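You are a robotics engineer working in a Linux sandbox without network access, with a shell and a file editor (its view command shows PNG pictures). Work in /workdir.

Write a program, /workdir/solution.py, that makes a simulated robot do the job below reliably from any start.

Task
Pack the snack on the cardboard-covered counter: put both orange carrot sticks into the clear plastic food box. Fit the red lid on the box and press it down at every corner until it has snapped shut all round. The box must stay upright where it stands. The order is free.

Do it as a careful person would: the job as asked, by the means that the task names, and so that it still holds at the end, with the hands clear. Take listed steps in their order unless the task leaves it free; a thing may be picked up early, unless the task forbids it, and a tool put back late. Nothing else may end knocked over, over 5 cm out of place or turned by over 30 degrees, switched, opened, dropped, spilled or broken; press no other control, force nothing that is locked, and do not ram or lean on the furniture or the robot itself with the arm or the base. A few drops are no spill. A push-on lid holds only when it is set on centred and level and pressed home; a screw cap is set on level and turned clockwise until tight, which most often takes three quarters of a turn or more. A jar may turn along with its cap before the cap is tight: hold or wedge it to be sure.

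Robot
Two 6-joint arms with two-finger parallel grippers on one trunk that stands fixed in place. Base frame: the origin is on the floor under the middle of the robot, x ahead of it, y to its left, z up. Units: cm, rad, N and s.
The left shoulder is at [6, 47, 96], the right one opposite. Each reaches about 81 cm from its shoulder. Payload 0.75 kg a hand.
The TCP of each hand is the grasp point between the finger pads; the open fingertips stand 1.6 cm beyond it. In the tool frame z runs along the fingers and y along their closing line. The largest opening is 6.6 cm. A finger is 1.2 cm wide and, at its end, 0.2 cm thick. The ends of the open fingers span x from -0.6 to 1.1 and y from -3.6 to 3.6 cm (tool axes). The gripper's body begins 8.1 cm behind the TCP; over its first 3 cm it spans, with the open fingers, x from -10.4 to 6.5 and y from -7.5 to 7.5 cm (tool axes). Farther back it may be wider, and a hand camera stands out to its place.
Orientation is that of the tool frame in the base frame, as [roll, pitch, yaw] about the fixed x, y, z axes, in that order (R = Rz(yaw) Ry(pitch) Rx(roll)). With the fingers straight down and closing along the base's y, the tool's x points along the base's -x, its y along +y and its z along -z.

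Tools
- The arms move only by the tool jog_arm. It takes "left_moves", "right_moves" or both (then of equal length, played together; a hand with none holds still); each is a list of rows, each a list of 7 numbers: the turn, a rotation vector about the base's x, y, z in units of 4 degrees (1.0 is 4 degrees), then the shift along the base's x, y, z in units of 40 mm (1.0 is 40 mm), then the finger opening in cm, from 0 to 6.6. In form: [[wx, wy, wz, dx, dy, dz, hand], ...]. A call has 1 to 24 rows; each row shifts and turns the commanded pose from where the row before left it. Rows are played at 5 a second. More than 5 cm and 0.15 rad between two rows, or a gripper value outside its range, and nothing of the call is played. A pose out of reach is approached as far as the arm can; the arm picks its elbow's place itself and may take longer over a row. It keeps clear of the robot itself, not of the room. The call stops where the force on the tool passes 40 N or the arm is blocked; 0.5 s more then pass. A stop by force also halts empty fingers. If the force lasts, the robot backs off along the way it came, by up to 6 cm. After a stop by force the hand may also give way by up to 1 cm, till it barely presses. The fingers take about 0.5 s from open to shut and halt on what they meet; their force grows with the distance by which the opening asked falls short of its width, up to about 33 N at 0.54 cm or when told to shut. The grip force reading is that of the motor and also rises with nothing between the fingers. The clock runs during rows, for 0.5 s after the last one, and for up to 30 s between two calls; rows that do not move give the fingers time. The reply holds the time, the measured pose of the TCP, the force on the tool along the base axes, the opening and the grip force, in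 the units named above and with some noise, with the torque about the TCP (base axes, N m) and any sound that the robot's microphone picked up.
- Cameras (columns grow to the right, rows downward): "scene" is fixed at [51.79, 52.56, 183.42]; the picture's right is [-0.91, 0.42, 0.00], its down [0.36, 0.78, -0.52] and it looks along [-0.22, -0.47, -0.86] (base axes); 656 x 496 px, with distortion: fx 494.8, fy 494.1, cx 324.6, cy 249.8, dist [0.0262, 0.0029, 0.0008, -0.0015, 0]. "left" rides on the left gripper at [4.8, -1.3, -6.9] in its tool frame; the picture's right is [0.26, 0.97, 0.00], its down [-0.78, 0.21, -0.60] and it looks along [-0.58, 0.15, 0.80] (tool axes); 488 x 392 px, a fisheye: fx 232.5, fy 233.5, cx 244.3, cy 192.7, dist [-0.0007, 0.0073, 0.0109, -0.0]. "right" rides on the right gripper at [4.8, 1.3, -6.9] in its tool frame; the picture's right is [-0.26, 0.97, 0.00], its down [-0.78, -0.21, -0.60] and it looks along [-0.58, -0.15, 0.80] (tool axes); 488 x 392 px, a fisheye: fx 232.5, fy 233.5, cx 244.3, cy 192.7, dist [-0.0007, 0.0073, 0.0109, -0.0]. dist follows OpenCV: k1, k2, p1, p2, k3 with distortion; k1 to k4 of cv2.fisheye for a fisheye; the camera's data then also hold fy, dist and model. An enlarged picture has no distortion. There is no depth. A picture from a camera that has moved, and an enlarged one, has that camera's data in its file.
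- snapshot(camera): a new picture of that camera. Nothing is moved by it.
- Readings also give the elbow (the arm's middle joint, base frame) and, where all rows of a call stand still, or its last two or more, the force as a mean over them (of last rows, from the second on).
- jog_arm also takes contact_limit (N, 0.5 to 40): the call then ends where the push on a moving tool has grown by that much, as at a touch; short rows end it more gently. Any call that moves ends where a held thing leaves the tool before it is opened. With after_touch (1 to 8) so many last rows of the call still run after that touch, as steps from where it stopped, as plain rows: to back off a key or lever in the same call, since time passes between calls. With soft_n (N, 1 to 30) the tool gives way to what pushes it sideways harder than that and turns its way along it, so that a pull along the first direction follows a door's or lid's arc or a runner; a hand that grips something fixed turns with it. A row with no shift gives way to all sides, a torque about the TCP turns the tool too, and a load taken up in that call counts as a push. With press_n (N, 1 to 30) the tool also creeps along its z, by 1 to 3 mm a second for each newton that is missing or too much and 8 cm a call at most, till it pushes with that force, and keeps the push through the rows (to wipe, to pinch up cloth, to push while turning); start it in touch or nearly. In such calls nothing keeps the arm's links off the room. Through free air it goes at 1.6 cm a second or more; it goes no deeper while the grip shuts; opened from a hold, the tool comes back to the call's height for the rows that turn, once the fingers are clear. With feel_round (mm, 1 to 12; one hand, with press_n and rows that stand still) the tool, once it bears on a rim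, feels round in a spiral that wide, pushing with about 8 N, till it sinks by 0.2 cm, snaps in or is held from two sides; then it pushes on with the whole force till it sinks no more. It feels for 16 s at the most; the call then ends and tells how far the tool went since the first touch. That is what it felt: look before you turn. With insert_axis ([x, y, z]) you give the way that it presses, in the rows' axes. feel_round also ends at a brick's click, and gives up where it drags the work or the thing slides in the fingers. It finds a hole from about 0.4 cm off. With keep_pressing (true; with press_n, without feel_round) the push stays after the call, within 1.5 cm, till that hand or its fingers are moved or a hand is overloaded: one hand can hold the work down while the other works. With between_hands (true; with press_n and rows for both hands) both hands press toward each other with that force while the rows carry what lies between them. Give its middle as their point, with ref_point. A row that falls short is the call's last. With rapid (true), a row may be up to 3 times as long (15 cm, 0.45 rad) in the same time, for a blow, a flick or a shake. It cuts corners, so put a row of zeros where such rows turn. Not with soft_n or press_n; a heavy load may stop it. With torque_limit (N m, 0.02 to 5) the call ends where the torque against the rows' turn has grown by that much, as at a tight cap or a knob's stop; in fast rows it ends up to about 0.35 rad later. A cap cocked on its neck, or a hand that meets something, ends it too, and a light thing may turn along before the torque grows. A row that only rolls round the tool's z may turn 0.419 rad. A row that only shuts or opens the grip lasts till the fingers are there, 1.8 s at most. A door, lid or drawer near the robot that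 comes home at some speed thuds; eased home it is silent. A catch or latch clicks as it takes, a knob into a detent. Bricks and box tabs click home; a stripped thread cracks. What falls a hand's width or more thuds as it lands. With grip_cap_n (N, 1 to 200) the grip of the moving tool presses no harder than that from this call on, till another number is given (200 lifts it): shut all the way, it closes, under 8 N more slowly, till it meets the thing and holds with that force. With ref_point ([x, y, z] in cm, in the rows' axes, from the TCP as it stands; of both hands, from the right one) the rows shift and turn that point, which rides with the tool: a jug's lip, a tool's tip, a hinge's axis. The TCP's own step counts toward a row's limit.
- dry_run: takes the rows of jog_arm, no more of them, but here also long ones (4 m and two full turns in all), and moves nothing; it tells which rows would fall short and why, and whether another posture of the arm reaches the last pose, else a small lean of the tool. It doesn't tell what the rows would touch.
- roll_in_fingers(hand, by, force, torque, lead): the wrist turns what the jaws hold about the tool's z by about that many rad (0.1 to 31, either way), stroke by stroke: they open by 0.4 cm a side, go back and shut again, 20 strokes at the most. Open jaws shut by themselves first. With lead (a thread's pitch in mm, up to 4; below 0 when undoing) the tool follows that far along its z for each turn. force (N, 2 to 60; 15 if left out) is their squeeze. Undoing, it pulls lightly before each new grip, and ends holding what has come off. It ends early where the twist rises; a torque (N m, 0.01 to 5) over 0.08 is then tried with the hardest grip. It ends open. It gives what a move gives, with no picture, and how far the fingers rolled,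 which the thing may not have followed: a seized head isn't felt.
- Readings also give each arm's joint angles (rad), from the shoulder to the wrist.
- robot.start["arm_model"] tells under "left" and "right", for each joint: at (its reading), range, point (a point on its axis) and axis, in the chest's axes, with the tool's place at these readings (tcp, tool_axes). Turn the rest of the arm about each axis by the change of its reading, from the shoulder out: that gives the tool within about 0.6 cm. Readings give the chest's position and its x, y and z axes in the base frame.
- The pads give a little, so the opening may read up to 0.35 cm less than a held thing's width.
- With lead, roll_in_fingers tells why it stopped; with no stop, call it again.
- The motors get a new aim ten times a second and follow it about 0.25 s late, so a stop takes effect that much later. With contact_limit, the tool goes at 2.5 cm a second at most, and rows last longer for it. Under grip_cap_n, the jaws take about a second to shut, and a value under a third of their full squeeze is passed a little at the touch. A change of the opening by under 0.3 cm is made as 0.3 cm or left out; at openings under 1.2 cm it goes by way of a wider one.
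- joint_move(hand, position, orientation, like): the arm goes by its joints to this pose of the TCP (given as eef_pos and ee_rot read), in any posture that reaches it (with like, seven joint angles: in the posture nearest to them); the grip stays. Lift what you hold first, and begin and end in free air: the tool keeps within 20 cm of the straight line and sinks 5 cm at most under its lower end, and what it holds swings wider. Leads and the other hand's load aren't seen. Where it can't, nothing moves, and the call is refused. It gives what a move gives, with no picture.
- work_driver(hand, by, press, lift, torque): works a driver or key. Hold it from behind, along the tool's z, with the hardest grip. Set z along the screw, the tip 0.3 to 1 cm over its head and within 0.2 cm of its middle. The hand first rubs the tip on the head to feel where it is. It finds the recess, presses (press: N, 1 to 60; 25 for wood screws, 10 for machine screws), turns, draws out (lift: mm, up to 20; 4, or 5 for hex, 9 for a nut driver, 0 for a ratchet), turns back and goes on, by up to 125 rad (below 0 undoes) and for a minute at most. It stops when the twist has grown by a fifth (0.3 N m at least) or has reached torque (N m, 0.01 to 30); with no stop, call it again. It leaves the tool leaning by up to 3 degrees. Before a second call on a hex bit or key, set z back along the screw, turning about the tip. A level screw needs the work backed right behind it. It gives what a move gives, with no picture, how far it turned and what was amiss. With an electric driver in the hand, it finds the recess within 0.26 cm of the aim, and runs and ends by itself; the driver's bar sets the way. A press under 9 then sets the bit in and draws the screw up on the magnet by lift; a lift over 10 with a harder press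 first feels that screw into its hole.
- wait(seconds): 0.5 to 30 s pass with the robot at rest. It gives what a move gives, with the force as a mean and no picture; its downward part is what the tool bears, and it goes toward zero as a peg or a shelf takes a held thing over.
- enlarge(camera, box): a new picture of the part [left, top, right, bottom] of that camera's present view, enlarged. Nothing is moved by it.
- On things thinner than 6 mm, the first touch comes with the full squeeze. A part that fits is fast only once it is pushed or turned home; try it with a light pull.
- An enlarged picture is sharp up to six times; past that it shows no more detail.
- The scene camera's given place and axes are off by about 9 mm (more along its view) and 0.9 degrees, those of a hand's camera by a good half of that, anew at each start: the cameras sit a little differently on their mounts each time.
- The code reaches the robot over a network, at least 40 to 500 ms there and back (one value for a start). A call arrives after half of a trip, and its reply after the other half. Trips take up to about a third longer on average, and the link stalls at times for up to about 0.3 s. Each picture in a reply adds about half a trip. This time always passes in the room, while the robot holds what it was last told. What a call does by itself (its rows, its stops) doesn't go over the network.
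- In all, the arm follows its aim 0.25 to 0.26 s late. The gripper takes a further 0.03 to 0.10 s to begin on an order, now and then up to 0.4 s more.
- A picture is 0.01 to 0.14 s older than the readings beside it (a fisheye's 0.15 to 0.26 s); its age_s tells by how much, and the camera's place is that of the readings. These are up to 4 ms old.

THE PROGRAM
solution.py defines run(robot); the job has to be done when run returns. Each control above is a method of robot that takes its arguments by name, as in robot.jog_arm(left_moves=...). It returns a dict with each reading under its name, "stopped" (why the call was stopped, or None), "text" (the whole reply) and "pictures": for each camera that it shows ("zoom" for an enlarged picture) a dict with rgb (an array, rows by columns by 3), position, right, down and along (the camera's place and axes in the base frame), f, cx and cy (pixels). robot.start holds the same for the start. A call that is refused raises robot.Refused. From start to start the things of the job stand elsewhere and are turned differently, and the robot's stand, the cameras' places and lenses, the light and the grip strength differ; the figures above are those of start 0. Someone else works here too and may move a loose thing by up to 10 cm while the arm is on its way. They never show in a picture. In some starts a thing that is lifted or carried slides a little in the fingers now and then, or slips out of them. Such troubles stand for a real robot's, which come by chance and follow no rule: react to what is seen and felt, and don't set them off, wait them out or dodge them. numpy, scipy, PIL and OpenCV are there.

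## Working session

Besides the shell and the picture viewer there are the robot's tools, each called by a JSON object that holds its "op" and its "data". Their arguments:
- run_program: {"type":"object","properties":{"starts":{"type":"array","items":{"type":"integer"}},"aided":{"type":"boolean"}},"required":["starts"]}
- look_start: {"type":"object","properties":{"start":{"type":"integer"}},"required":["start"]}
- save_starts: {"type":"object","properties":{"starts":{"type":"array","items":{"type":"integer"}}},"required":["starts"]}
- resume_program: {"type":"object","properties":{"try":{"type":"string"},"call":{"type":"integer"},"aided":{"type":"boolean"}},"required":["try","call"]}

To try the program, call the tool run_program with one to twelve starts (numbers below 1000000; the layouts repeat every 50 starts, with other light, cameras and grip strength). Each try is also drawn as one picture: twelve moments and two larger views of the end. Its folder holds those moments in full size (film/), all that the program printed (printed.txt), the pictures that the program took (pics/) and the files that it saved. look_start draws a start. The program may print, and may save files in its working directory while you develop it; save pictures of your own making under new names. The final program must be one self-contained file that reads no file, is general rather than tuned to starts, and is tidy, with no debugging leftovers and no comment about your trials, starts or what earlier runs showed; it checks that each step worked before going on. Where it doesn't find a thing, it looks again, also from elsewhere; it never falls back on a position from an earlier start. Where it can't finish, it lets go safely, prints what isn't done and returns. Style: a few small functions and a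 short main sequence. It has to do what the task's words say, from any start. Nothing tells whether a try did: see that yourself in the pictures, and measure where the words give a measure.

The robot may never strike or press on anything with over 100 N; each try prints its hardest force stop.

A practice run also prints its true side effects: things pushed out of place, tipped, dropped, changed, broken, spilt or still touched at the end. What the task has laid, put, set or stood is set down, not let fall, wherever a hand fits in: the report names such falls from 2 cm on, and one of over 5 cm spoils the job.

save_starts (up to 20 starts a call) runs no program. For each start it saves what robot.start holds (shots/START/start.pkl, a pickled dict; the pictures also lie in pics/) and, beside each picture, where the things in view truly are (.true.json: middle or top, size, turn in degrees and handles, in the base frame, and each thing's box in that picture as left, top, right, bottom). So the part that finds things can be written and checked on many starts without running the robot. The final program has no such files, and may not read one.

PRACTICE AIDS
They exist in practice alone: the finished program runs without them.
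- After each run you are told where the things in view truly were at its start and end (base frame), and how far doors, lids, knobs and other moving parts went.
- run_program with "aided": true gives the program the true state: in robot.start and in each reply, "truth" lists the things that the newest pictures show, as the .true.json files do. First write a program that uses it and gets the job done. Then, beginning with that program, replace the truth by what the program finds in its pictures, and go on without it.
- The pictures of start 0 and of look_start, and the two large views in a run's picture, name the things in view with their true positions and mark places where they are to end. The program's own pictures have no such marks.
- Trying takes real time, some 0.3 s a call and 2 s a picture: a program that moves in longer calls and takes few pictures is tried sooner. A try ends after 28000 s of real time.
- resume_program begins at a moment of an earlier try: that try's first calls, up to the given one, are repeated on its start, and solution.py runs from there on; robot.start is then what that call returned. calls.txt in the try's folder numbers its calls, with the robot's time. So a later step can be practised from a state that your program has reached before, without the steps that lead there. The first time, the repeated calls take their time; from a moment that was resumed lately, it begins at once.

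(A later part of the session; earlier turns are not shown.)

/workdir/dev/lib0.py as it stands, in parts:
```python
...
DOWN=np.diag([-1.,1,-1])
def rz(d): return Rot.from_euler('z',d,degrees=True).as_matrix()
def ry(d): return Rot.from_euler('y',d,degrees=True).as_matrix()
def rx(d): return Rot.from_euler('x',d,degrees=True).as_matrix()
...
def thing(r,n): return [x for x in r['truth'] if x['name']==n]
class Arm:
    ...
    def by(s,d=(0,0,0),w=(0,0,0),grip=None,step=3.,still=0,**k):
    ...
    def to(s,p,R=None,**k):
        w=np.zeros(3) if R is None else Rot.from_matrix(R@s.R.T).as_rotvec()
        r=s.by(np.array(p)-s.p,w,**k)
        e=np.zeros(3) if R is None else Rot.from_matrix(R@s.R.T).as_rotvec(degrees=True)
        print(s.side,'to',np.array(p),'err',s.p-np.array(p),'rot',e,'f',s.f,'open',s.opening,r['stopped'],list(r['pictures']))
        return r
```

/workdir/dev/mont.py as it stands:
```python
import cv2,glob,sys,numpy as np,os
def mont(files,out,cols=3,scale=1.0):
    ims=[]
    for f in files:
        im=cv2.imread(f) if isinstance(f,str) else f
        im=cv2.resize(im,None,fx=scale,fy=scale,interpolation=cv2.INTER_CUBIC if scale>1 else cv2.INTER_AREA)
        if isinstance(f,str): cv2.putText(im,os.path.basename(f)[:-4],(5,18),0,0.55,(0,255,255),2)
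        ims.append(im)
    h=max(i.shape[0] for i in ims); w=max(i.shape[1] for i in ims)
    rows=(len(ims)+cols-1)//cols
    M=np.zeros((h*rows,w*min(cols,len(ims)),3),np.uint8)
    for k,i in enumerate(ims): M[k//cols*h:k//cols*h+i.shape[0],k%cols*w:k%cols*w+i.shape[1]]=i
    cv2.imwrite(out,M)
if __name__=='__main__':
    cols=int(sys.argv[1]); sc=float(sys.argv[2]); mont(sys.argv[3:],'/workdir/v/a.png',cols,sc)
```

{"op": "run_program", "data": {"starts": [10], "aided": true}}

```text
start 10: the program ran to its end; ended at 38 s after 26 calls; force stops 0; side effects: none; picture: runs/006_start10/film.png
truly, at the start (base frame, cm): carrot stick middle [50.4, 14.7, 92.0], turned -33.0 degrees; food box middle [40.8, -3.8, 94.5], turned -88.0 degrees; carrot stick middle [32.7, 19.2, 92.0], turned -138.0 degrees; lid middle [36.0, -27.0, 93.3], turned -90.0 degrees; battery pack middle [56.9, 1.0, 94.1], turned -90.0 degrees; outer right hinge screw middle [59.7, 13.6, 94.6], slid to 0.0 (shut 0.0, open 1.2); inner right hinge screw middle [59.7, 18.4, 94.6], slid to 0.0 (shut 0.0, open 1.2); right door hinge middle [61.8, 16.0, 93.8], slid to -0.0 (shut 0.0, open 0.8)
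truly, at the end (base frame, cm): carrot stick middle [50.4, 14.7, 92.0], turned -33.0 degrees; food box middle [40.8, -3.8, 94.5], turned -88.0 degrees; carrot stick middle [32.7, 19.2, 92.0], turned -138.0 degrees; lid middle [35.2, -27.2, 93.3], turned -90.0 degrees; quartz offcut middle [67.0, -35.0, 92.5], turned -93.0 degrees; battery pack middle [56.9, 1.0, 94.1], turned -90.0 degrees; left door hinge middle [61.8, 42.0, 93.8], slid to -0.0 (shut 0.0, open 0.8); inner right hinge screw middle [59.7, 18.4, 94.6], slid to 0.0 (shut 0.0, open 1.2); outer right hinge screw middle [59.7, 13.6, 94.6], slid to 0.0 (shut 0.0, open 1.2); right door hinge middle [61.8, 16.0, 93.8], slid to -0.0 (shut 0.0, open 0.8); cordless driver trigger middle [68.1, -1.8, 94.1], slid to -0.0 (shut 0.0, open 0.8)
truly, parts that move: outer right hinge screw slides from 0 (shut) to 12 (open) mm: 0 at the start, 0 to 0 on the way, 0 at the end; inner right hinge screw slides from 0 (shut) to 12 (open) mm: 0 at the start, 0 to 0 on the way, 0 at the end; right door hinge slides from 0 (shut) to 8 (open) mm: -0 at the start, -0 to -0 on the way, -0 at the end; left door hinge slides from 0 (shut) to 8 (open) mm: -0 at the start, -0 to -0 on the way, -0 at the end; cordless driver trigger slides from 0 (shut) to 8 (open) mm: -0 at the start, -0 to -0 on the way, -0 at the end; driver bit turns from 0 (shut) to 360 (open) degrees: -0 at the start, -0 to -0 on the way, -0 at the end
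left to [ 30  35 116] err [ 0.14 -0.19  0.17] rot [ 0.26 -0.8   0.09] f [10.5 -5.1 11. ] open 6.6 None []
right to [ 31.8 -27.  101.3] err [-0.2  -0.05 -0.2 ] rot [ 0.8  -2.38  0.2 ] f [11.1  9.7  3. ] open 3.2 None []
right to [ 31.8 -27.   97.8] err [ 0.07 -0.08  0.16] rot [-0.29  0.2  -0.39] f [10.7  6.9  2.1] open 3.2 None []
right to [ 31.8 -27.   97.3] err [ 0.03 -0.06  0.38] rot [-0.63  0.38  0.07] f [6.3 3.9 4.2] open 3.2 None []
right to [ 31.8 -27.   95.3] err [-0.06 -0.03  0.41] rot [-0.29  0.66  0.19] f [ 1.7 -0.9  6.4] open 3.2 None []
down [([36.0, -27.0, 93.3], -90.0, 0, [92.5, 94.2])]
2 [ 31.73 -27.02  95.52] [-3.4 -2.5  1.2] 2.01 0.0
shut [([36.0, -27.0, 93.3], -90.0, 0, [92.5, 94.2])]
1.5 [ 31.72 -26.99  95.49] [1.6 1.9 4.6] 1.5 0.0
shut [([36.0, -27.0, 93.3], -90.0, 0, [92.5, 94.2])]
1.0 [ 31.72 -27.04  95.47] [0.6 0.7 5. ] 1.16 8.7
shut [([36.0, -27.0, 93.3], -90.0, 0, [92.5, 94.2])]
0 [ 31.71 -27.04  95.46] [1.  1.1 3.4] 1.09 21.8
shut [([36.0, -27.0, 93.4], -90.0, 0, [92.5, 94.2])]
[ 31.53 -27.15  97.34] [3.8 2.9 2.9] 0.0 17.6 stopped in row 6 (right hand): the held thing left the tool; the commanded pose is now the measured one
up [([35.2, -27.2, 93.3], -90.0, 0, [92.5, 94.2])]
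[ 31.64 -27.08 101.47] [ 1.8  0.5 -8.6] 0.0 17.3 None
up [([35.2, -27.2, 93.3], -90.0, 0, [92.5, 94.2])]
wait [([35.2, -27.2, 93.3], -90.0, 0, [92.5, 94.2])]
```

```bash
cd /workdir; ls runs/006_start10/pics/*right.png;  python3 dev/mont.py 2 1.5 $(ls runs/006_start10/pics/*right.png | sed -n 2,5p)
```

```text
runs/006_start10/pics/000_right.png
runs/006_start10/pics/006_right.png
runs/006_start10/pics/009_right.png
runs/006_start10/pics/018_right.png
runs/006_start10/pics/021_right.png
runs/006_start10/pics/024_right.png
```

View /workdir/v/a.png

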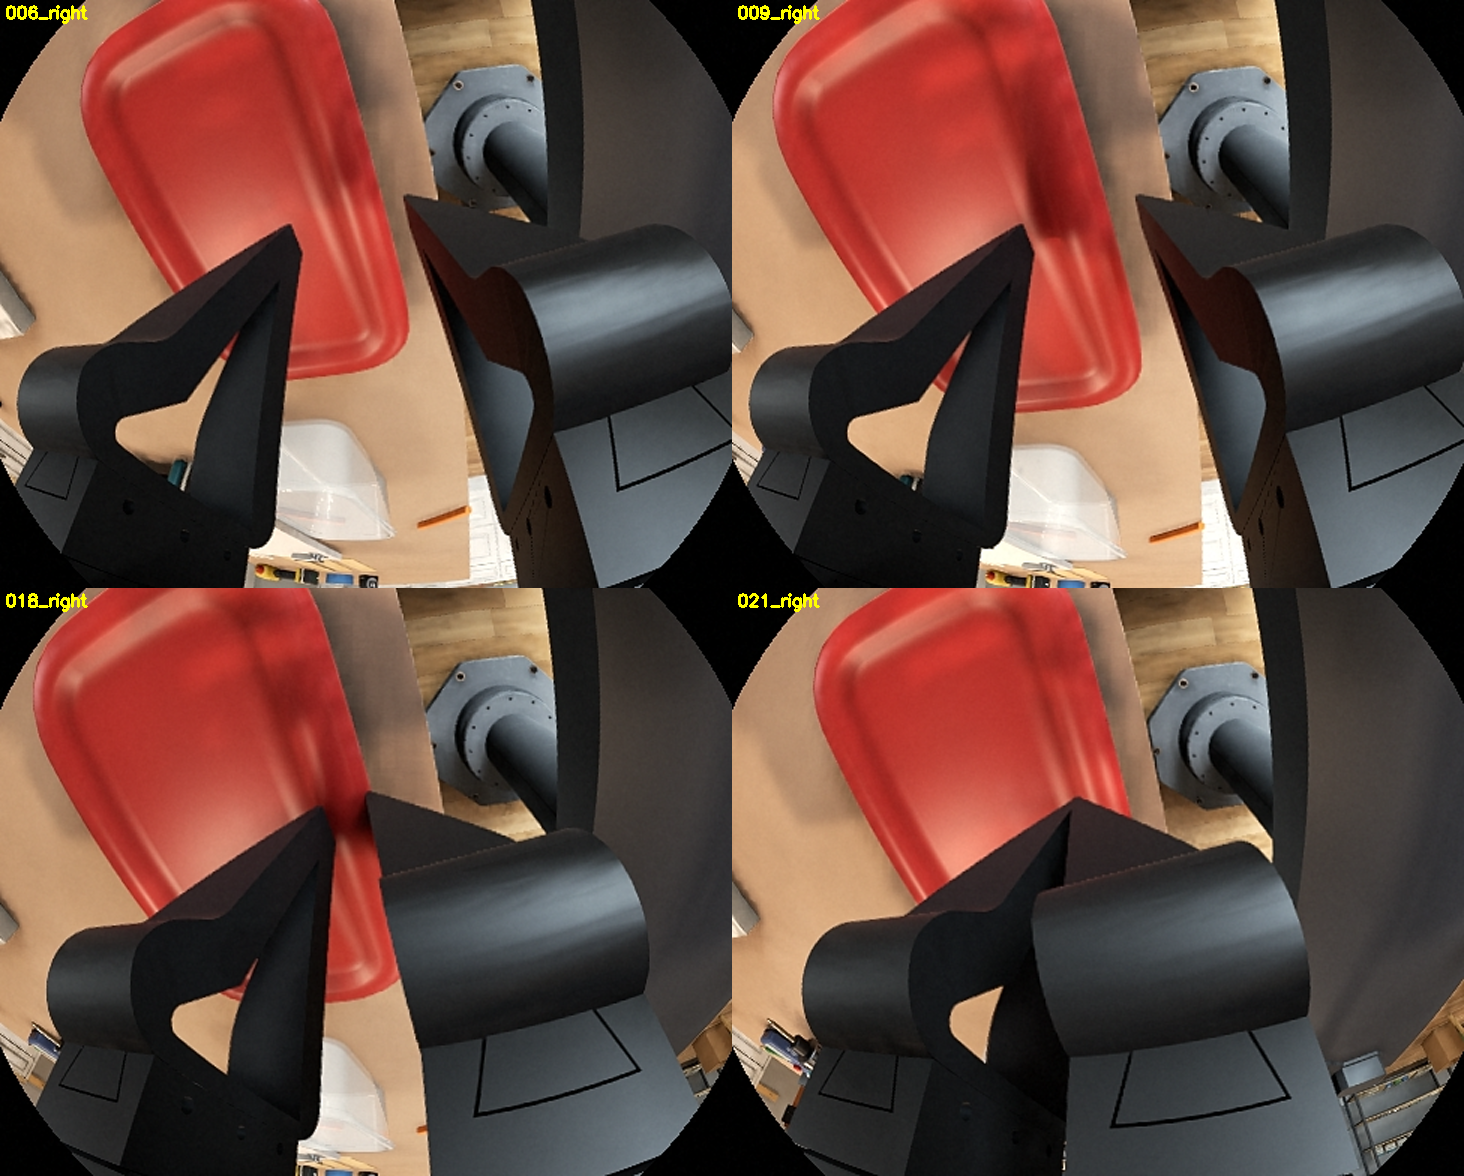

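```bash
cd /workdir; cat > dev/e4.py <<'E'
def show(robot,tag,cam='scene'):
    r=robot.snapshot(camera=cam); t=thing(r,'lid'); print(tag,[(x['centre'],x['yaw'],x['tilt'],x['foot_top_z']) for x in t]); return t[0] if t else None
def run(robot):
    A=Arm(robot,'right'); L=Arm(robot,'left')
    lid=np.array(thing(robot.start,'lid')[0]['centre']); box=np.array(thing(robot.start,'food box')[0]['centre'])
    L.to([30,35,116],DOWN)
    R=rz(90)@DOWN
    A.to(lid+[0,0,8],R,grip=0)
    for dx,dy,z0 in ((0,-12,95),(0,0,97),(0,-7.9,97.5)):
        p=lid+[dx,dy,4]
        A.to(p,R); p[2]=z0; A.to(p,R)
        for i in range(12):
            r=A.by([0,0,-0.4],still=2)
            print(i,A.p,A.f,Rot.from_matrix(A.R@R.T).as_rotvec(degrees=True),r['stopped'])
            if abs(A.f[2])>22: break
        show(robot,'')
        A.by([0,0,6])
E
cat dev/lib0.py dev/e4.py > solution.py
```

```text
(no output)
```

{"op": "run_program", "data": {"starts": [10], "aided": true}}

```text
start 10: the program ran to its end; ended at 53 s after 39 calls; force stops 0; side effects: none; picture: runs/007_start10/film.png
truly, at the start (base frame, cm): carrot stick middle [50.4, 14.7, 92.0], turned -33.0 degrees; food box middle [40.8, -3.8, 94.5], turned -88.0 degrees; carrot stick middle [32.7, 19.2, 92.0], turned -138.0 degrees; lid middle [36.0, -27.0, 93.3], turned -90.0 degrees; battery pack middle [56.9, 1.0, 94.1], turned -90.0 degrees; outer right hinge screw middle [59.7, 13.6, 94.6], slid to 0.0 (shut 0.0, open 1.2); inner right hinge screw middle [59.7, 18.4, 94.6], slid to 0.0 (shut 0.0, open 1.2); right door hinge middle [61.8, 16.0, 93.8], slid to -0.0 (shut 0.0, open 0.8)
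truly, at the end (base frame, cm): carrot stick middle [50.4, 14.7, 92.0], turned -33.0 degrees; food box middle [40.8, -3.8, 94.5], turned -88.0 degrees; carrot stick middle [32.7, 19.2, 92.0], turned -138.0 degrees; lid middle [36.1, -27.0, 93.3], turned -90.0 degrees; quartz offcut middle [67.0, -35.0, 92.5], turned -93.0 degrees; left door hinge middle [61.8, 42.0, 93.8], slid to -0.0 (shut 0.0, open 0.8); inner right hinge screw middle [59.7, 18.4, 94.6], slid to 0.0 (shut 0.0, open 1.2); battery pack middle [56.9, 1.0, 94.1], turned -90.0 degrees; outer right hinge screw middle [59.7, 13.6, 94.6], slid to 0.0 (shut 0.0, open 1.2); right door hinge middle [61.8, 16.0, 93.8], slid to -0.0 (shut 0.0, open 0.8)
truly, parts that move: outer right hinge screw slides from 0 (shut) to 12 (open) mm: 0 at the start, 0 to 0 on the way, 0 at the end; inner right hinge screw slides from 0 (shut) to 12 (open) mm: 0 at the start, 0 to 0 on the way, 0 at the end; right door hinge slides from 0 (shut) to 8 (open) mm: -0 at the start, -0 to -0 on the way, -0 at the end; left door hinge slides from 0 (shut) to 8 (open) mm: -0 at the start, -0 to -0 on the way, -0 at the end; driver bit turns from 0 (shut) to 360 (open) degrees: -0 at the start, -0 to -0 on the way, -0 at the end; cordless driver trigger slides from 0 (shut) to 8 (open) mm: -0 at the start, -0 to -0 on the way, -0 at the end
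0.35] rot [ 0.68 -2.5   0.2 ] f [11.3  9.3  3.3] open 0.0 None []
right to [ 36.  -39.   97.3] err [-0.18  0.13  0.09] rot [-0.57 -0.38 -0.22] f [12.9  4.7  0.9] open 0.0 None []
right to [ 36. -39.  95.] err [-0.03 -0.16  1.03] rot [-0.52  1.41 -0.21] f [1.5 0.8 5.9] open 0.0 None []
0 [ 35.98 -39.15  95.68] [0.1 0.4 6.1] [ 0.58 -1.58  0.21] None
1 [ 36.03 -39.15  95.31] [ 0.2 -0.1  6.3] [ 0.46 -1.58  0.21] None
2 [ 36.06 -39.16  94.9 ] [1.  1.6 6.1] [ 0.58 -1.58  0.21] None
3 [ 36.02 -39.18  94.45] [1.  0.2 7. ] [ 0.46 -1.58  0.21] None
4 [ 36.07 -39.17  94.02] [1.1 1.3 6.1] [ 0.46 -1.58  0.21] None
5 [ 36.   -39.18  93.69] [0.6 0.7 6.1] [ 0.46 -1.58  0.21] None
6 [ 36.1  -39.17  93.22] [0.9 0.7 6.2] [ 0.46 -1.69  0.21] None
7 [ 36.11 -39.2   93.07] [ 2.5  1.7 18.4] [ 0.52 -1.81  0.21] None
8 [ 36.12 -39.21  93.06] [-0.3  0.8 27.4] [ 0.58 -2.1   0.21] None
 [([36.0, -27.0, 93.3], -90.0, 0, [92.5, 94.2])]
right to [ 36.  -27.   97.3] err [ 0.09 -0.3   0.75] rot [-0.4   1.64 -0.1 ] f [-9.3 -7.1 -4.4] open 0.0 None []
right to [ 36. -27.  97.] err [0.01 0.03 0.09] rot [0.29 0.09 0.3 ] f [-7.4 -6.9 -1.4] open 0.0 None []
0 [ 36.17 -26.82  96.99] [0.7 0.8 6.6] [ 0.11 -0.49 -0.3 ] None
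1 [ 36.12 -26.82  96.67] [0.8 0.1 6.5] [ 0.11 -0.49 -0.3 ] None
2 [ 36.21 -26.76  96.18] [0.8 0.8 6.5] [ 0.11 -0.49 -0.3 ] None
3 [ 36.19 -26.78  95.77] [1.  0.5 5.8] [ 0.11 -0.49 -0.3 ] None
4 [ 36.19 -26.76  95.44] [0.6 1.  6.9] [ 0.11 -0.49 -0.3 ] None
5 [ 36.22 -26.76  95.4 ] [ 5.8  3.3 19.5] [ 0.23 -0.72 -0.3 ] None
6 [ 36.27 -26.73  95.39] [ 2.4  1.6 24.1] [ 0.51 -1.12 -0.3 ] None
 [([36.1, -27.0, 93.3], -90.0, 0, [92.5, 94.2])]
right to [ 36.  -34.9  97.3] err [0.06 0.29 0.93] rot [-0.57  0.26 -0.39] f [12.8  6.6  1.5] open 0.0 None []
right to [ 36.  -34.9  97.5] err [-0.06 -0.02  0.16] rot [-0.4   0.26 -0.16] f [11.5  5.2  2.9] open 0.0 None []
0 [ 35.93 -35.    97.36] [8.4 4.2 1.3] [ 0.52 -0.61 -0.01] None
1 [ 35.99 -35.    97.1 ] [5.8 2.4 4.5] [ 0.57 -0.89 -0.02] None
2 [ 35.98 -35.    96.9 ] [4.5 2.3 4.6] [ 0.69 -1.07 -0.02] None
3 [ 36.   -35.01  96.62] [1.6 2.2 4.7] [ 0.8  -1.41 -0.02] None
4 [ 36.   -35.02  96.38] [0.7 1.5 5.5] [ 0.92 -1.64 -0.02] None
5 [ 35.93 -35.05  96.01] [-0.1  0.8  6.5] [ 0.92 -1.7  -0.03] None
6 [ 36.   -35.05  95.76] [ 1.6  0.1 12.9] [ 0.92 -1.81 -0.03] None
7 [ 36.06 -35.03  95.74] [ 1.1  0.3 21.4] [ 1.03 -2.21  0.03] None
8 [ 36.13 -35.01  95.71] [ 1.3  0.8 29.3] [ 1.2  -2.73 -0.04] None
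 [([36.2, -26.9, 93.3], -90.0, 0, [92.5, 94.2])]
```

```bash
cd /workdir; cat > dev/e5.py <<'E'
def show(robot,tag,cam='scene'):
    r=robot.snapshot(camera=cam); t=thing(r,'lid'); print(tag,[(x['centre'],x['yaw'],x['tilt'],x['foot_top_z']) for x in t]); return t[0] if t else None
def go(A,p,R,n=2,**k):
    for i in range(n):
        A.by(p-A.p,Rot.from_matrix(R@A.R.T).as_rotvec(),still=1,**k)
def run(robot):
    A=Arm(robot,'right'); L=Arm(robot,'left')
    L.to([30,35,116],DOWN)
    for al in (0,20,30,40,50):
        t=show(robot,'--- al %d'%al)
        c=np.array(t['centre']); c[2]=94.2
        Y=rz(t['yaw']+90)
        R=Y@ry(-al)@rz(90)@DOWN
        a=np.radians(al)
        d=0.35/np.cos(a); w=min((1.2+d*np.sin(a))/np.cos(a),2.08)
        z=np.array([np.sin(a),0,-np.cos(a)]); y=np.array([np.cos(a),0,np.sin(a)])
        tip=np.array([-4.9+1.2,0,0])+d*z-w/2*y
        p=c+Y@(tip-1.57*z)
        zz=R[:,2]
        go(A,p-zz*5,R,grip=w+1.4)
        go(A,p-zz*1.5,R,1,step=1)
        go(A,p-[0,0,0.1],R,2,step=0.5)
        print('at',A.p-p,A.f,Rot.from_matrix(A.R@R.T).as_rotvec(degrees=True))
        show(robot,'down')
        r=A.by(grip=0,still=4);print(A.p-p,A.f,A.opening,r['right_finger_force'],'exp w',w)
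        show(robot,'shut');robot.snapshot(camera='right')
        r=A.by([0,0,3],step=0.5);print(A.p-p,A.f,A.opening,r['right_finger_force'],r['stopped'])
        show(robot,'up')
        if A.opening>0.3:
            robot.wait(seconds=5); show(robot,'wait');robot.snapshot(camera='right')
            for k in range(2):
                A.by([0,3,2]); r=A.by([0,-3,-2])
            print(A.opening,r['stopped']); show(robot,'shaken')
            go(A,p+[0,0,0.1],R,2,step=0.5)
        A.by(grip=w+1.4,still=3)
        A.by(-zz*5)
E
cat dev/lib0.py dev/e5.py > solution.py
```

```text
(no output)
```

{"op": "run_program", "data": {"starts": [10], "aided": true}}

```text
start 10: the program ran to its end; ended at 148 s after 111 calls; force stops 0; side effects: none; picture: runs/008_start10/film.png
truly, at the start (base frame, cm): carrot stick middle [50.4, 14.7, 92.0], turned -33.0 degrees; food box middle [40.8, -3.8, 94.5], turned -88.0 degrees; carrot stick middle [32.7, 19.2, 92.0], turned -138.0 degrees; lid middle [36.0, -27.0, 93.3], turned -90.0 degrees; battery pack middle [56.9, 1.0, 94.1], turned -90.0 degrees; outer right hinge screw middle [59.7, 13.6, 94.6], slid to 0.0 (shut 0.0, open 1.2); inner right hinge screw middle [59.7, 18.4, 94.6], slid to 0.0 (shut 0.0, open 1.2); right door hinge middle [61.8, 16.0, 93.8], slid to -0.0 (shut 0.0, open 0.8)
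truly, at the end (base frame, cm): carrot stick middle [50.4, 14.7, 92.0], turned -33.0 degrees; food box middle [40.8, -3.8, 94.5], turned -88.0 degrees; carrot stick middle [32.7, 19.2, 92.0], turned -138.0 degrees; lid middle [36.9, -24.5, 93.3], turned -85.0 degrees; battery pack middle [56.9, 1.0, 94.1], turned -90.0 degrees; left door hinge middle [61.8, 42.0, 93.8], slid to -0.0 (shut 0.0, open 0.8); inner right hinge screw middle [59.7, 18.4, 94.6], slid to 0.0 (shut 0.0, open 1.2); quartz offcut middle [67.0, -35.0, 92.5], turned -93.0 degrees; outer right hinge screw middle [59.7, 13.6, 94.6], slid to 0.0 (shut 0.0, open 1.2); right door hinge middle [61.8, 16.0, 93.8], slid to -0.0 (shut 0.0, open 0.8)
truly, parts that move: outer right hinge screw slides from 0 (shut) to 12 (open) mm: 0 at the start, 0 to 0 on the way, 0 at the end; inner right hinge screw slides from 0 (shut) to 12 (open) mm: 0 at the start, 0 to 0 on the way, 0 at the end; right door hinge slides from 0 (shut) to 8 (open) mm: -0 at the start, -0 to -0 on the way, -0 at the end; left door hinge slides from 0 (shut) to 8 (open) mm: -0 at the start, -0 to -0 on the way, -0 at the end; cordless driver trigger slides from 0 (shut) to 8 (open) mm: -0 at the start, -0 to -0 on the way, -0 at the end; driver bit turns from 0 (shut) to 360 (open) degrees: -0 at the start, -0 to -0 on the way, -0 at the end
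92.5, 94.2])]
at [-0.03  0.04 -0.02] [ 0.5  1.2 10.4] [ 0.11 -0.21 -0.13]
down [([36.0, -27.0, 93.3], -90.0, 0, [92.5, 94.2])]
[-0.02  0.04 -0.11] [-2.2 -0.9  6.4] 1.09 22.2 exp w 1.2
shut [([36.0, -27.0, 93.8], -90.0, 10, [92.1, 95.4])]
[-0.02  0.03 -0.22] [1.5 1.  2.5] 0.0 17.5 stopped in row 1 (right hand): the held thing left the tool; the commanded pose is now the measured one
up [([35.2, -27.0, 93.7], -90.0, 10, [92.1, 95.4])]
--- al 20 [([36.4, -27.0, 93.3], -91.0, 0, [92.5, 94.2])]
at [ 0.14 -0.06 -0.13] [1.4 0.5 6.4] [ 0.    0.03 -0.1 ]
down [([36.4, -27.0, 93.3], -91.0, 0, [92.5, 94.2])]
[ 0.1  -0.09 -0.17] [-1.9 -3.6  1.1] 1.22 22.0 exp w 1.4125784885732244
shut [([36.4, -27.1, 93.7], -91.0, 6, [92.2, 95.1])]
[-0.06 -0.18  1.48] [  1.2   1.7 -10.6] 1.19 21.5 None
up [([36.3, -27.2, 95.4], -91.0, 7, [93.8, 96.9])]
wait [([36.3, -27.1, 95.6], -91.0, 7, [94.1, 97.1])]
1.16 None
shaken [([36.4, -26.9, 96.1], -91.0, 11, [94.3, 97.9])]
--- al 30 [([36.7, -27.0, 93.3], -90.0, 0, [92.5, 94.2])]
at [ 0.06 -0.08 -0.18] [1.  0.9 6.4] [-0.   -0.29 -0.3 ]
down [([36.7, -27.0, 93.3], -90.0, 0, [92.5, 94.2])]
[ 0.06 -0.06 -0.24] [1.7 1.9 5.5] 1.19 21.6 exp w 1.618973979388435
shut [([36.5, -26.9, 94.3], -90.0, 18, [91.9, 96.6])]
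[-0.11 -0.18  1.5 ] [  0.7   2.2 -10.9] 1.19 22.2 None
up [([36.4, -27.1, 96.0], -90.0, 17, [93.6, 98.4])]
wait [([36.4, -27.0, 96.2], -90.0, 17, [93.9, 98.6])]
1.12 None
shaken [([36.4, -26.7, 96.9], -90.0, 23, [94.1, 99.6])]
--- al 40 [([37.3, -27.0, 93.3], -89.0, 0, [92.5, 94.2])]
at [-0.13 -0.21 -0.41] [-5.  -4.9  0.5] [-0.53  0.54  0.07]
down [([37.3, -27.0, 93.3], -89.0, 0, [92.5, 94.2])]
[-0.05 -0.16 -0.35] [-4.5 -4.2  2.3] 1.19 22.1 exp w 1.949867118453931
shut [([36.8, -26.8, 94.5], -88.0, 27, [91.5, 97.6])]
[-0.12 -0.22  1.66] [ -0.1   1.6 -10.6] 1.19 21.9 None
up [([36.7, -26.9, 96.6], -88.0, 26, [93.6, 99.6])]
wait [([36.8, -26.8, 96.8], -88.0, 27, [93.8, 99.8])]
0.0 None
shaken [([36.6, -24.1, 93.3], -88.0, 0, [92.5, 94.2])]
--- al 50 [([37.0, -24.3, 93.3], -85.0, 0, [92.5, 94.2])]
at [ 0.   -0.   -0.03] [-13.5 -10.1   9.4] [ 0.14 -0.27 -0.08]
down [([37.0, -24.3, 93.3], -85.0, 0, [92.5, 94.2])]
[ 0.11  0.01 -0.16] [-6.6 -6.7  6.9] 1.9 21.6 exp w 2.08
shut [([36.8, -24.3, 93.7], -85.0, 10, [92.1, 95.4])]
[ 0.05 -0.08  1.56] [  1.    1.3 -10.2] 1.9 22.0 None
up [([36.8, -24.4, 95.4], -85.0, 8, [93.8, 97.1])]
wait [([36.8, -24.4, 95.6], -85.0, 9, [94.0, 97.3])]
1.9 None
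shaken [([36.8, -24.2, 95.8], -85.0, 9, [94.2, 97.5])]
```

```bash
cd /workdir; cat $(ls -d runs/*|tail -1)/printed.txt | cut -c1-160
```

```text
left to [ 30  35 116] err [ 0.1  -0.21  0.21] rot [ 0.09 -0.8   0.03] f [10.4 -5.1 10.7] open 6.6 None []
--- al 0 [([36.0, -27.0, 93.3], -90.0, 0, [92.5, 94.2])]
at [-0.03  0.04 -0.02] [ 0.5  1.2 10.4] [ 0.11 -0.21 -0.13]
down [([36.0, -27.0, 93.3], -90.0, 0, [92.5, 94.2])]
[-0.02  0.04 -0.11] [-2.2 -0.9  6.4] 1.09 22.2 exp w 1.2
shut [([36.0, -27.0, 93.8], -90.0, 10, [92.1, 95.4])]
[-0.02  0.03 -0.22] [1.5 1.  2.5] 0.0 17.5 stopped in row 1 (right hand): the held thing left the tool; the commanded pose is now the measured one
up [([35.2, -27.0, 93.7], -90.0, 10, [92.1, 95.4])]
--- al 20 [([36.4, -27.0, 93.3], -91.0, 0, [92.5, 94.2])]
at [ 0.14 -0.06 -0.13] [1.4 0.5 6.4] [ 0.    0.03 -0.1 ]
down [([36.4, -27.0, 93.3], -91.0, 0, [92.5, 94.2])]
[ 0.1  -0.09 -0.17] [-1.9 -3.6  1.1] 1.22 22.0 exp w 1.4125784885732244
shut [([36.4, -27.1, 93.7], -91.0, 6, [92.2, 95.1])]
[-0.06 -0.18  1.48] [  1.2   1.7 -10.6] 1.19 21.5 None
up [([36.3, -27.2, 95.4], -91.0, 7, [93.8, 96.9])]
wait [([36.3, -27.1, 95.6], -91.0, 7, [94.1, 97.1])]
1.16 None
shaken [([36.4, -26.9, 96.1], -91.0, 11, [94.3, 97.9])]
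--- al 30 [([36.7, -27.0, 93.3], -90.0, 0, [92.5, 94.2])]
at [ 0.06 -0.08 -0.18] [1.  0.9 6.4] [-0.   -0.29 -0.3 ]
down [([36.7, -27.0, 93.3], -90.0, 0, [92.5, 94.2])]
[ 0.06 -0.06 -0.24] [1.7 1.9 5.5] 1.19 21.6 exp w 1.618973979388435
shut [([36.5, -26.9, 94.3], -90.0, 18, [91.9, 96.6])]
[-0.11 -0.18  1.5 ] [  0.7   2.2 -10.9] 1.19 22.2 None
up [([36.4, -27.1, 96.0], -90.0, 17, [93.6, 98.4])]
wait [([36.4, -27.0, 96.2], -90.0, 17, [93.9, 98.6])]
1.12 None
shaken [([36.4, -26.7, 96.9], -90.0, 23, [94.1, 99.6])]
--- al 40 [([37.3, -27.0, 93.3], -89.0, 0, [92.5, 94.2])]
at [-0.13 -0.21 -0.41] [-5.  -4.9  0.5] [-0.53  0.54  0.07]
down [([37.3, -27.0, 93.3], -89.0, 0, [92.5, 94.2])]
[-0.05 -0.16 -0.35] [-4.5 -4.2  2.3] 1.19 22.1 exp w 1.949867118453931
shut [([36.8, -26.8, 94.5], -88.0, 27, [91.5, 97.6])]
[-0.12 -0.22  1.66] [ -0.1   1.6 -10.6] 1.19 21.9 None
up [([36.7, -26.9, 96.6], -88.0, 26, [93.6, 99.6])]
wait [([36.8, -26.8, 96.8], -88.0, 27, [93.8, 99.8])]
0.0 None
shaken [([36.6, -24.1, 93.3], -88.0, 0, [92.5, 94.2])]
--- al 50 [([37.0, -24.3, 93.3], -85.0, 0, [92.5, 94.2])]
at [ 0.   -0.   -0.03] [-13.5 -10.1   9.4] [ 0.14 -0.27 -0.08]
down [([37.0, -24.3, 93.3], -85.0, 0, [92.5, 94.2])]
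[ 0.11  0.01 -0.16] [-6.6 -6.7  6.9] 1.9 21.6 exp w 2.08
shut [([36.8, -24.3, 93.7], -85.0, 10, [92.1, 95.4])]
[ 0.05 -0.08  1.56] [  1.    1.3 -10.2] 1.9 22.0 None
up [([36.8, -24.4, 95.4], -85.0, 8, [93.8, 97.1])]
wait [([36.8, -24.4, 95.6], -85.0, 9, [94.0, 97.3])]
1.9 None
shaken [([36.8, -24.2, 95.8], -85.0, 9, [94.2, 97.5])]
```

```bash
cd /workdir; ls -la --time-style=full-iso runs/ runs/008_start10 | cut -c30-; ls -la --time-style=full-iso dev | cut -c30-; python3 dev/mont.py 2 1.3 $(ls runs/008_start10/pics/*right.png | sed -n '3p;4p;9p;10p')
```

```text
 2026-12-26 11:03:44.696530581 +0000 .
 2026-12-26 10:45:27.132579871 +0000 ..
 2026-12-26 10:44:39.160582025 +0000 003_start10
 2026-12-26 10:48:10.200572548 +0000 004_start10
 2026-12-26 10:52:19.400561356 +0000 005_start10
 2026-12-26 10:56:04.456551249 +0000 006_start10
 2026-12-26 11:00:27.324539444 +0000 007_start10
 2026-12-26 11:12:38.796506595 +0000 008_start10



096 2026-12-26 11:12:38.796506595 +0000 .
096 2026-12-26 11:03:44.696530581 +0000 ..
057 1970-01-01 00:00:00.000000000 +0000 calls.txt
096 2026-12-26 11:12:38.780506596 +0000 film
630 1970-01-01 00:00:00.000000000 +0000 film.png
096 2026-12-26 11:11:54.147977288 +0000 pics
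649 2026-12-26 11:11:54.172508599 +0000 printed.txt
378 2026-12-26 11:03:44.701792620 +0000 solution.py

 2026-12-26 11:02:06.548534988 +0000 .
 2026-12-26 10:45:27.132579871 +0000 ..
 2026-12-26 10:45:27.148579870 +0000 e1.py
 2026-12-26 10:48:59.512570333 +0000 e2.py
 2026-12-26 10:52:50.088559978 +0000 e3.py
 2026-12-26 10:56:33.652549938 +0000 e4.py
 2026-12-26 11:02:06.552534988 +0000 e5.py
 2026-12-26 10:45:27.140579871 +0000 lib0.py
 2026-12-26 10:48:29.084571700 +0000 mont.py
```

View /workdir/v/a.png

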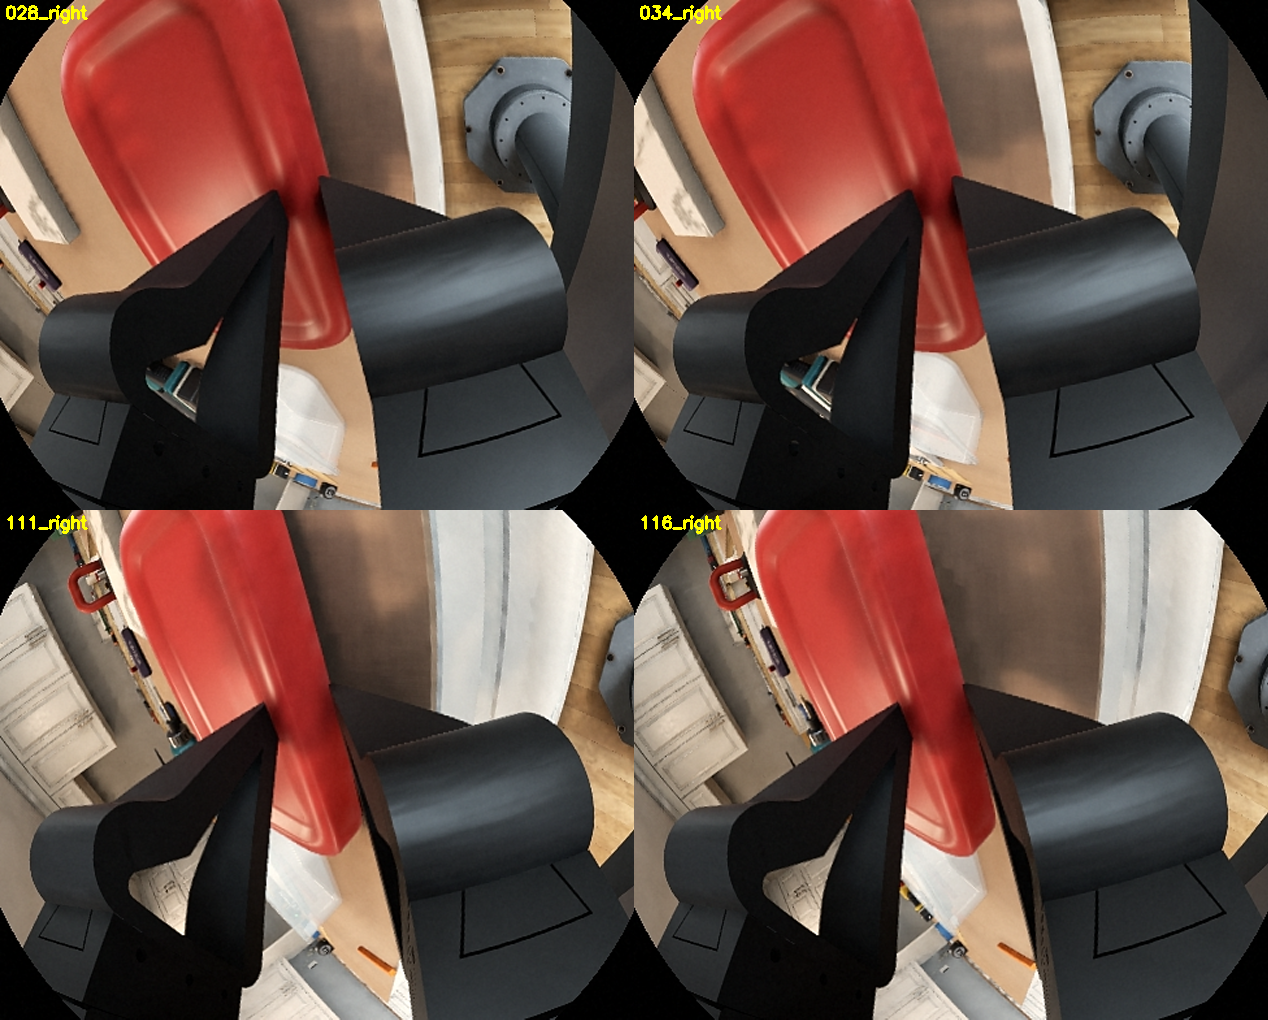

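```bash
cd /workdir; cat > dev/lay.py <<'E'
import json,pickle,numpy as np
def layout(s):
    t=json.load(open(f'/workdir/shots/{s}/pics/000_scene.true.json'))['things']
    g=lambda n:[x for x in t if x['name']==n]
    return dict(box=g('food box')[0],lid=g('lid')[0],car=g('carrot stick'))
E
cat > /tmp/r.py <<'E'
import sys; sys.path.insert(0,'/workdir/dev')
from lib0 import *; from lay import *
S={'r':np.array([6,-47,96.]),'l':np.array([6,47,96.])}
def reach(box,arm,al,be,s):
    best=1e9
    for flip in (0,180):
      for sg in (1,-1):
        Y=rz(box['yaw']+90+flip)
        z=ry(-al)@rx(sg*be)@np.array([0,0,-1.])
        tip=np.array([-4.2,-sg*s,-0.9])
        W=np.array([*box['centre'][:2],99.5])+Y@(tip-21.5*z)
        best=min(best,np.linalg.norm(W-S[arm]))
    return best
for s in range(40):
    b=layout(s)['box']; c=np.array(b['centre'])
    d=c-S['r']; ang=(b['yaw']-np.degrees(np.arctan2(d[1],d[0]))+90)%180-90
    print(s,'dist %.0f ang %4.0f'%(np.hypot(*d[:2]),ang),' R:',np.array([reach(b,'r',al,be,o) for al,be,o in((50,0,0),(50,0,4),(60,0,4),(50,15,4),(50,30,4),(50,45,4))]).round(0),' L:',np.array([reach(b,'l',al,be,o) for al,be,o in((50,0,0),(50,0,4))]).round(0))
E
python3 /tmp/r.py
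```

```text
0 dist 71 ang  -66  R: [55. 53. 51. 51. 50. 51.]  L: [50. 46.]
1 dist 55 ang  -39  R: [48. 44. 43. 40. 36. 33.]  L: [47. 45.]
2 dist 56 ang   36  R: [50. 47. 45. 42. 37. 34.]  L: [58. 55.]
3 dist 61 ang   77  R: [44. 43. 40. 42. 43. 45.]  L: [67. 63.]
4 dist 59 ang  -83  R: [42. 41. 38. 41. 43. 46.]  L: [56. 52.]
5 dist 60 ang   18  R: [59. 55. 54. 50. 44. 39.]  L: [49. 46.]
6 dist 65 ang   48  R: [54. 51. 49. 47. 44. 42.]  L: [50. 46.]
7 dist 56 ang   36  R: [50. 46. 45. 42. 37. 34.]  L: [52. 48.]
8 dist 58 ang  -13  R: [60. 56. 55. 50. 45. 40.]  L: [39. 38.]
9 dist 59 ang  -37  R: [52. 48. 47. 43. 39. 36.]  L: [39. 38.]
10 dist 55 ang   41  R: [48. 44. 42. 40. 36. 33.]  L: [56. 52.]
11 dist 57 ang   36  R: [51. 48. 46. 43. 38. 35.]  L: [52. 48.]
12 dist 60 ang  -35  R: [53. 50. 48. 45. 40. 37.]  L: [35. 34.]
13 dist 56 ang  -62  R: [42. 40. 37. 37. 36. 36.]  L: [63. 60.]
14 dist 56 ang  -34  R: [50. 47. 45. 42. 37. 34.]  L: [38. 38.]
15 dist 60 ang   32  R: [55. 51. 50. 46. 41. 38.]  L: [49. 46.]
16 dist 48 ang  -43  R: [41. 37. 35. 33. 29. 26.]  L: [45. 44.]
17 dist 64 ang   40  R: [56. 52. 51. 48. 44. 41.]  L: [48. 44.]
18 dist 52 ang   81  R: [36. 35. 32. 35. 36. 39.]  L: [56. 52.]
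19 dist 59 ang  -42  R: [50. 47. 45. 42. 39. 36.]  L: [41. 39.]
20 dist 65 ang    4  R: [68. 65. 64. 59. 53. 48.]  L: [42. 41.]
21 dist 60 ang  -83  R: [43. 42. 39. 43. 44. 47.]  L: [52. 49.]
22 dist 59 ang   -5  R: [63. 59. 59. 54. 48. 43.]  L: [45. 44.]
23 dist 60 ang   79  R: [43. 42. 39. 42. 43. 45.]  L: [55. 51.]
24 dist 61 ang   84  R: [44. 43. 40. 44. 45. 48.]  L: [47. 43.]
25 dist 68 ang  -76  R: [51. 50. 47. 49. 49. 51.]  L: [50. 46.]
26 dist 58 ang  -45  R: [48. 45. 43. 41. 37. 35.]  L: [51. 48.]
27 dist 60 ang   39  R: [53. 49. 47. 44. 40. 38.]  L: [56. 53.]
28 dist 57 ang  -44  R: [48. 45. 43. 40. 37. 35.]  L: [41. 39.]
29 dist 54 ang  -28  R: [51. 47. 46. 42. 37. 32.]  L: [43. 43.]
30 dist 60 ang   70  R: [44. 43. 40. 41. 41. 42.]  L: [63. 59.]
31 dist 59 ang  -65  R: [44. 42. 39. 40. 39. 40.]  L: [46. 43.]
32 dist 58 ang   -6  R: [62. 58. 58. 53. 47. 42.]  L: [44. 43.]
33 dist 61 ang   48  R: [51. 48. 45. 43. 40. 39.]  L: [58. 54.]
34 dist 58 ang   30  R: [54. 50. 49. 45. 40. 36.]  L: [50. 46.]
35 dist 69 ang   41  R: [60. 56. 55. 52. 48. 46.]  L: [47. 43.]
36 dist 56 ang   79  R: [40. 39. 36. 39. 40. 42.]  L: [64. 61.]
37 dist 57 ang  -19  R: [57. 53. 52. 48. 42. 37.]  L: [42. 42.]
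38 dist 58 ang  -17  R: [58. 54. 54. 49. 44. 39.]  L: [40. 40.]
39 dist 64 ang  -69  R: [48. 46. 43. 44. 44. 46.]  L: [53. 50.]
```

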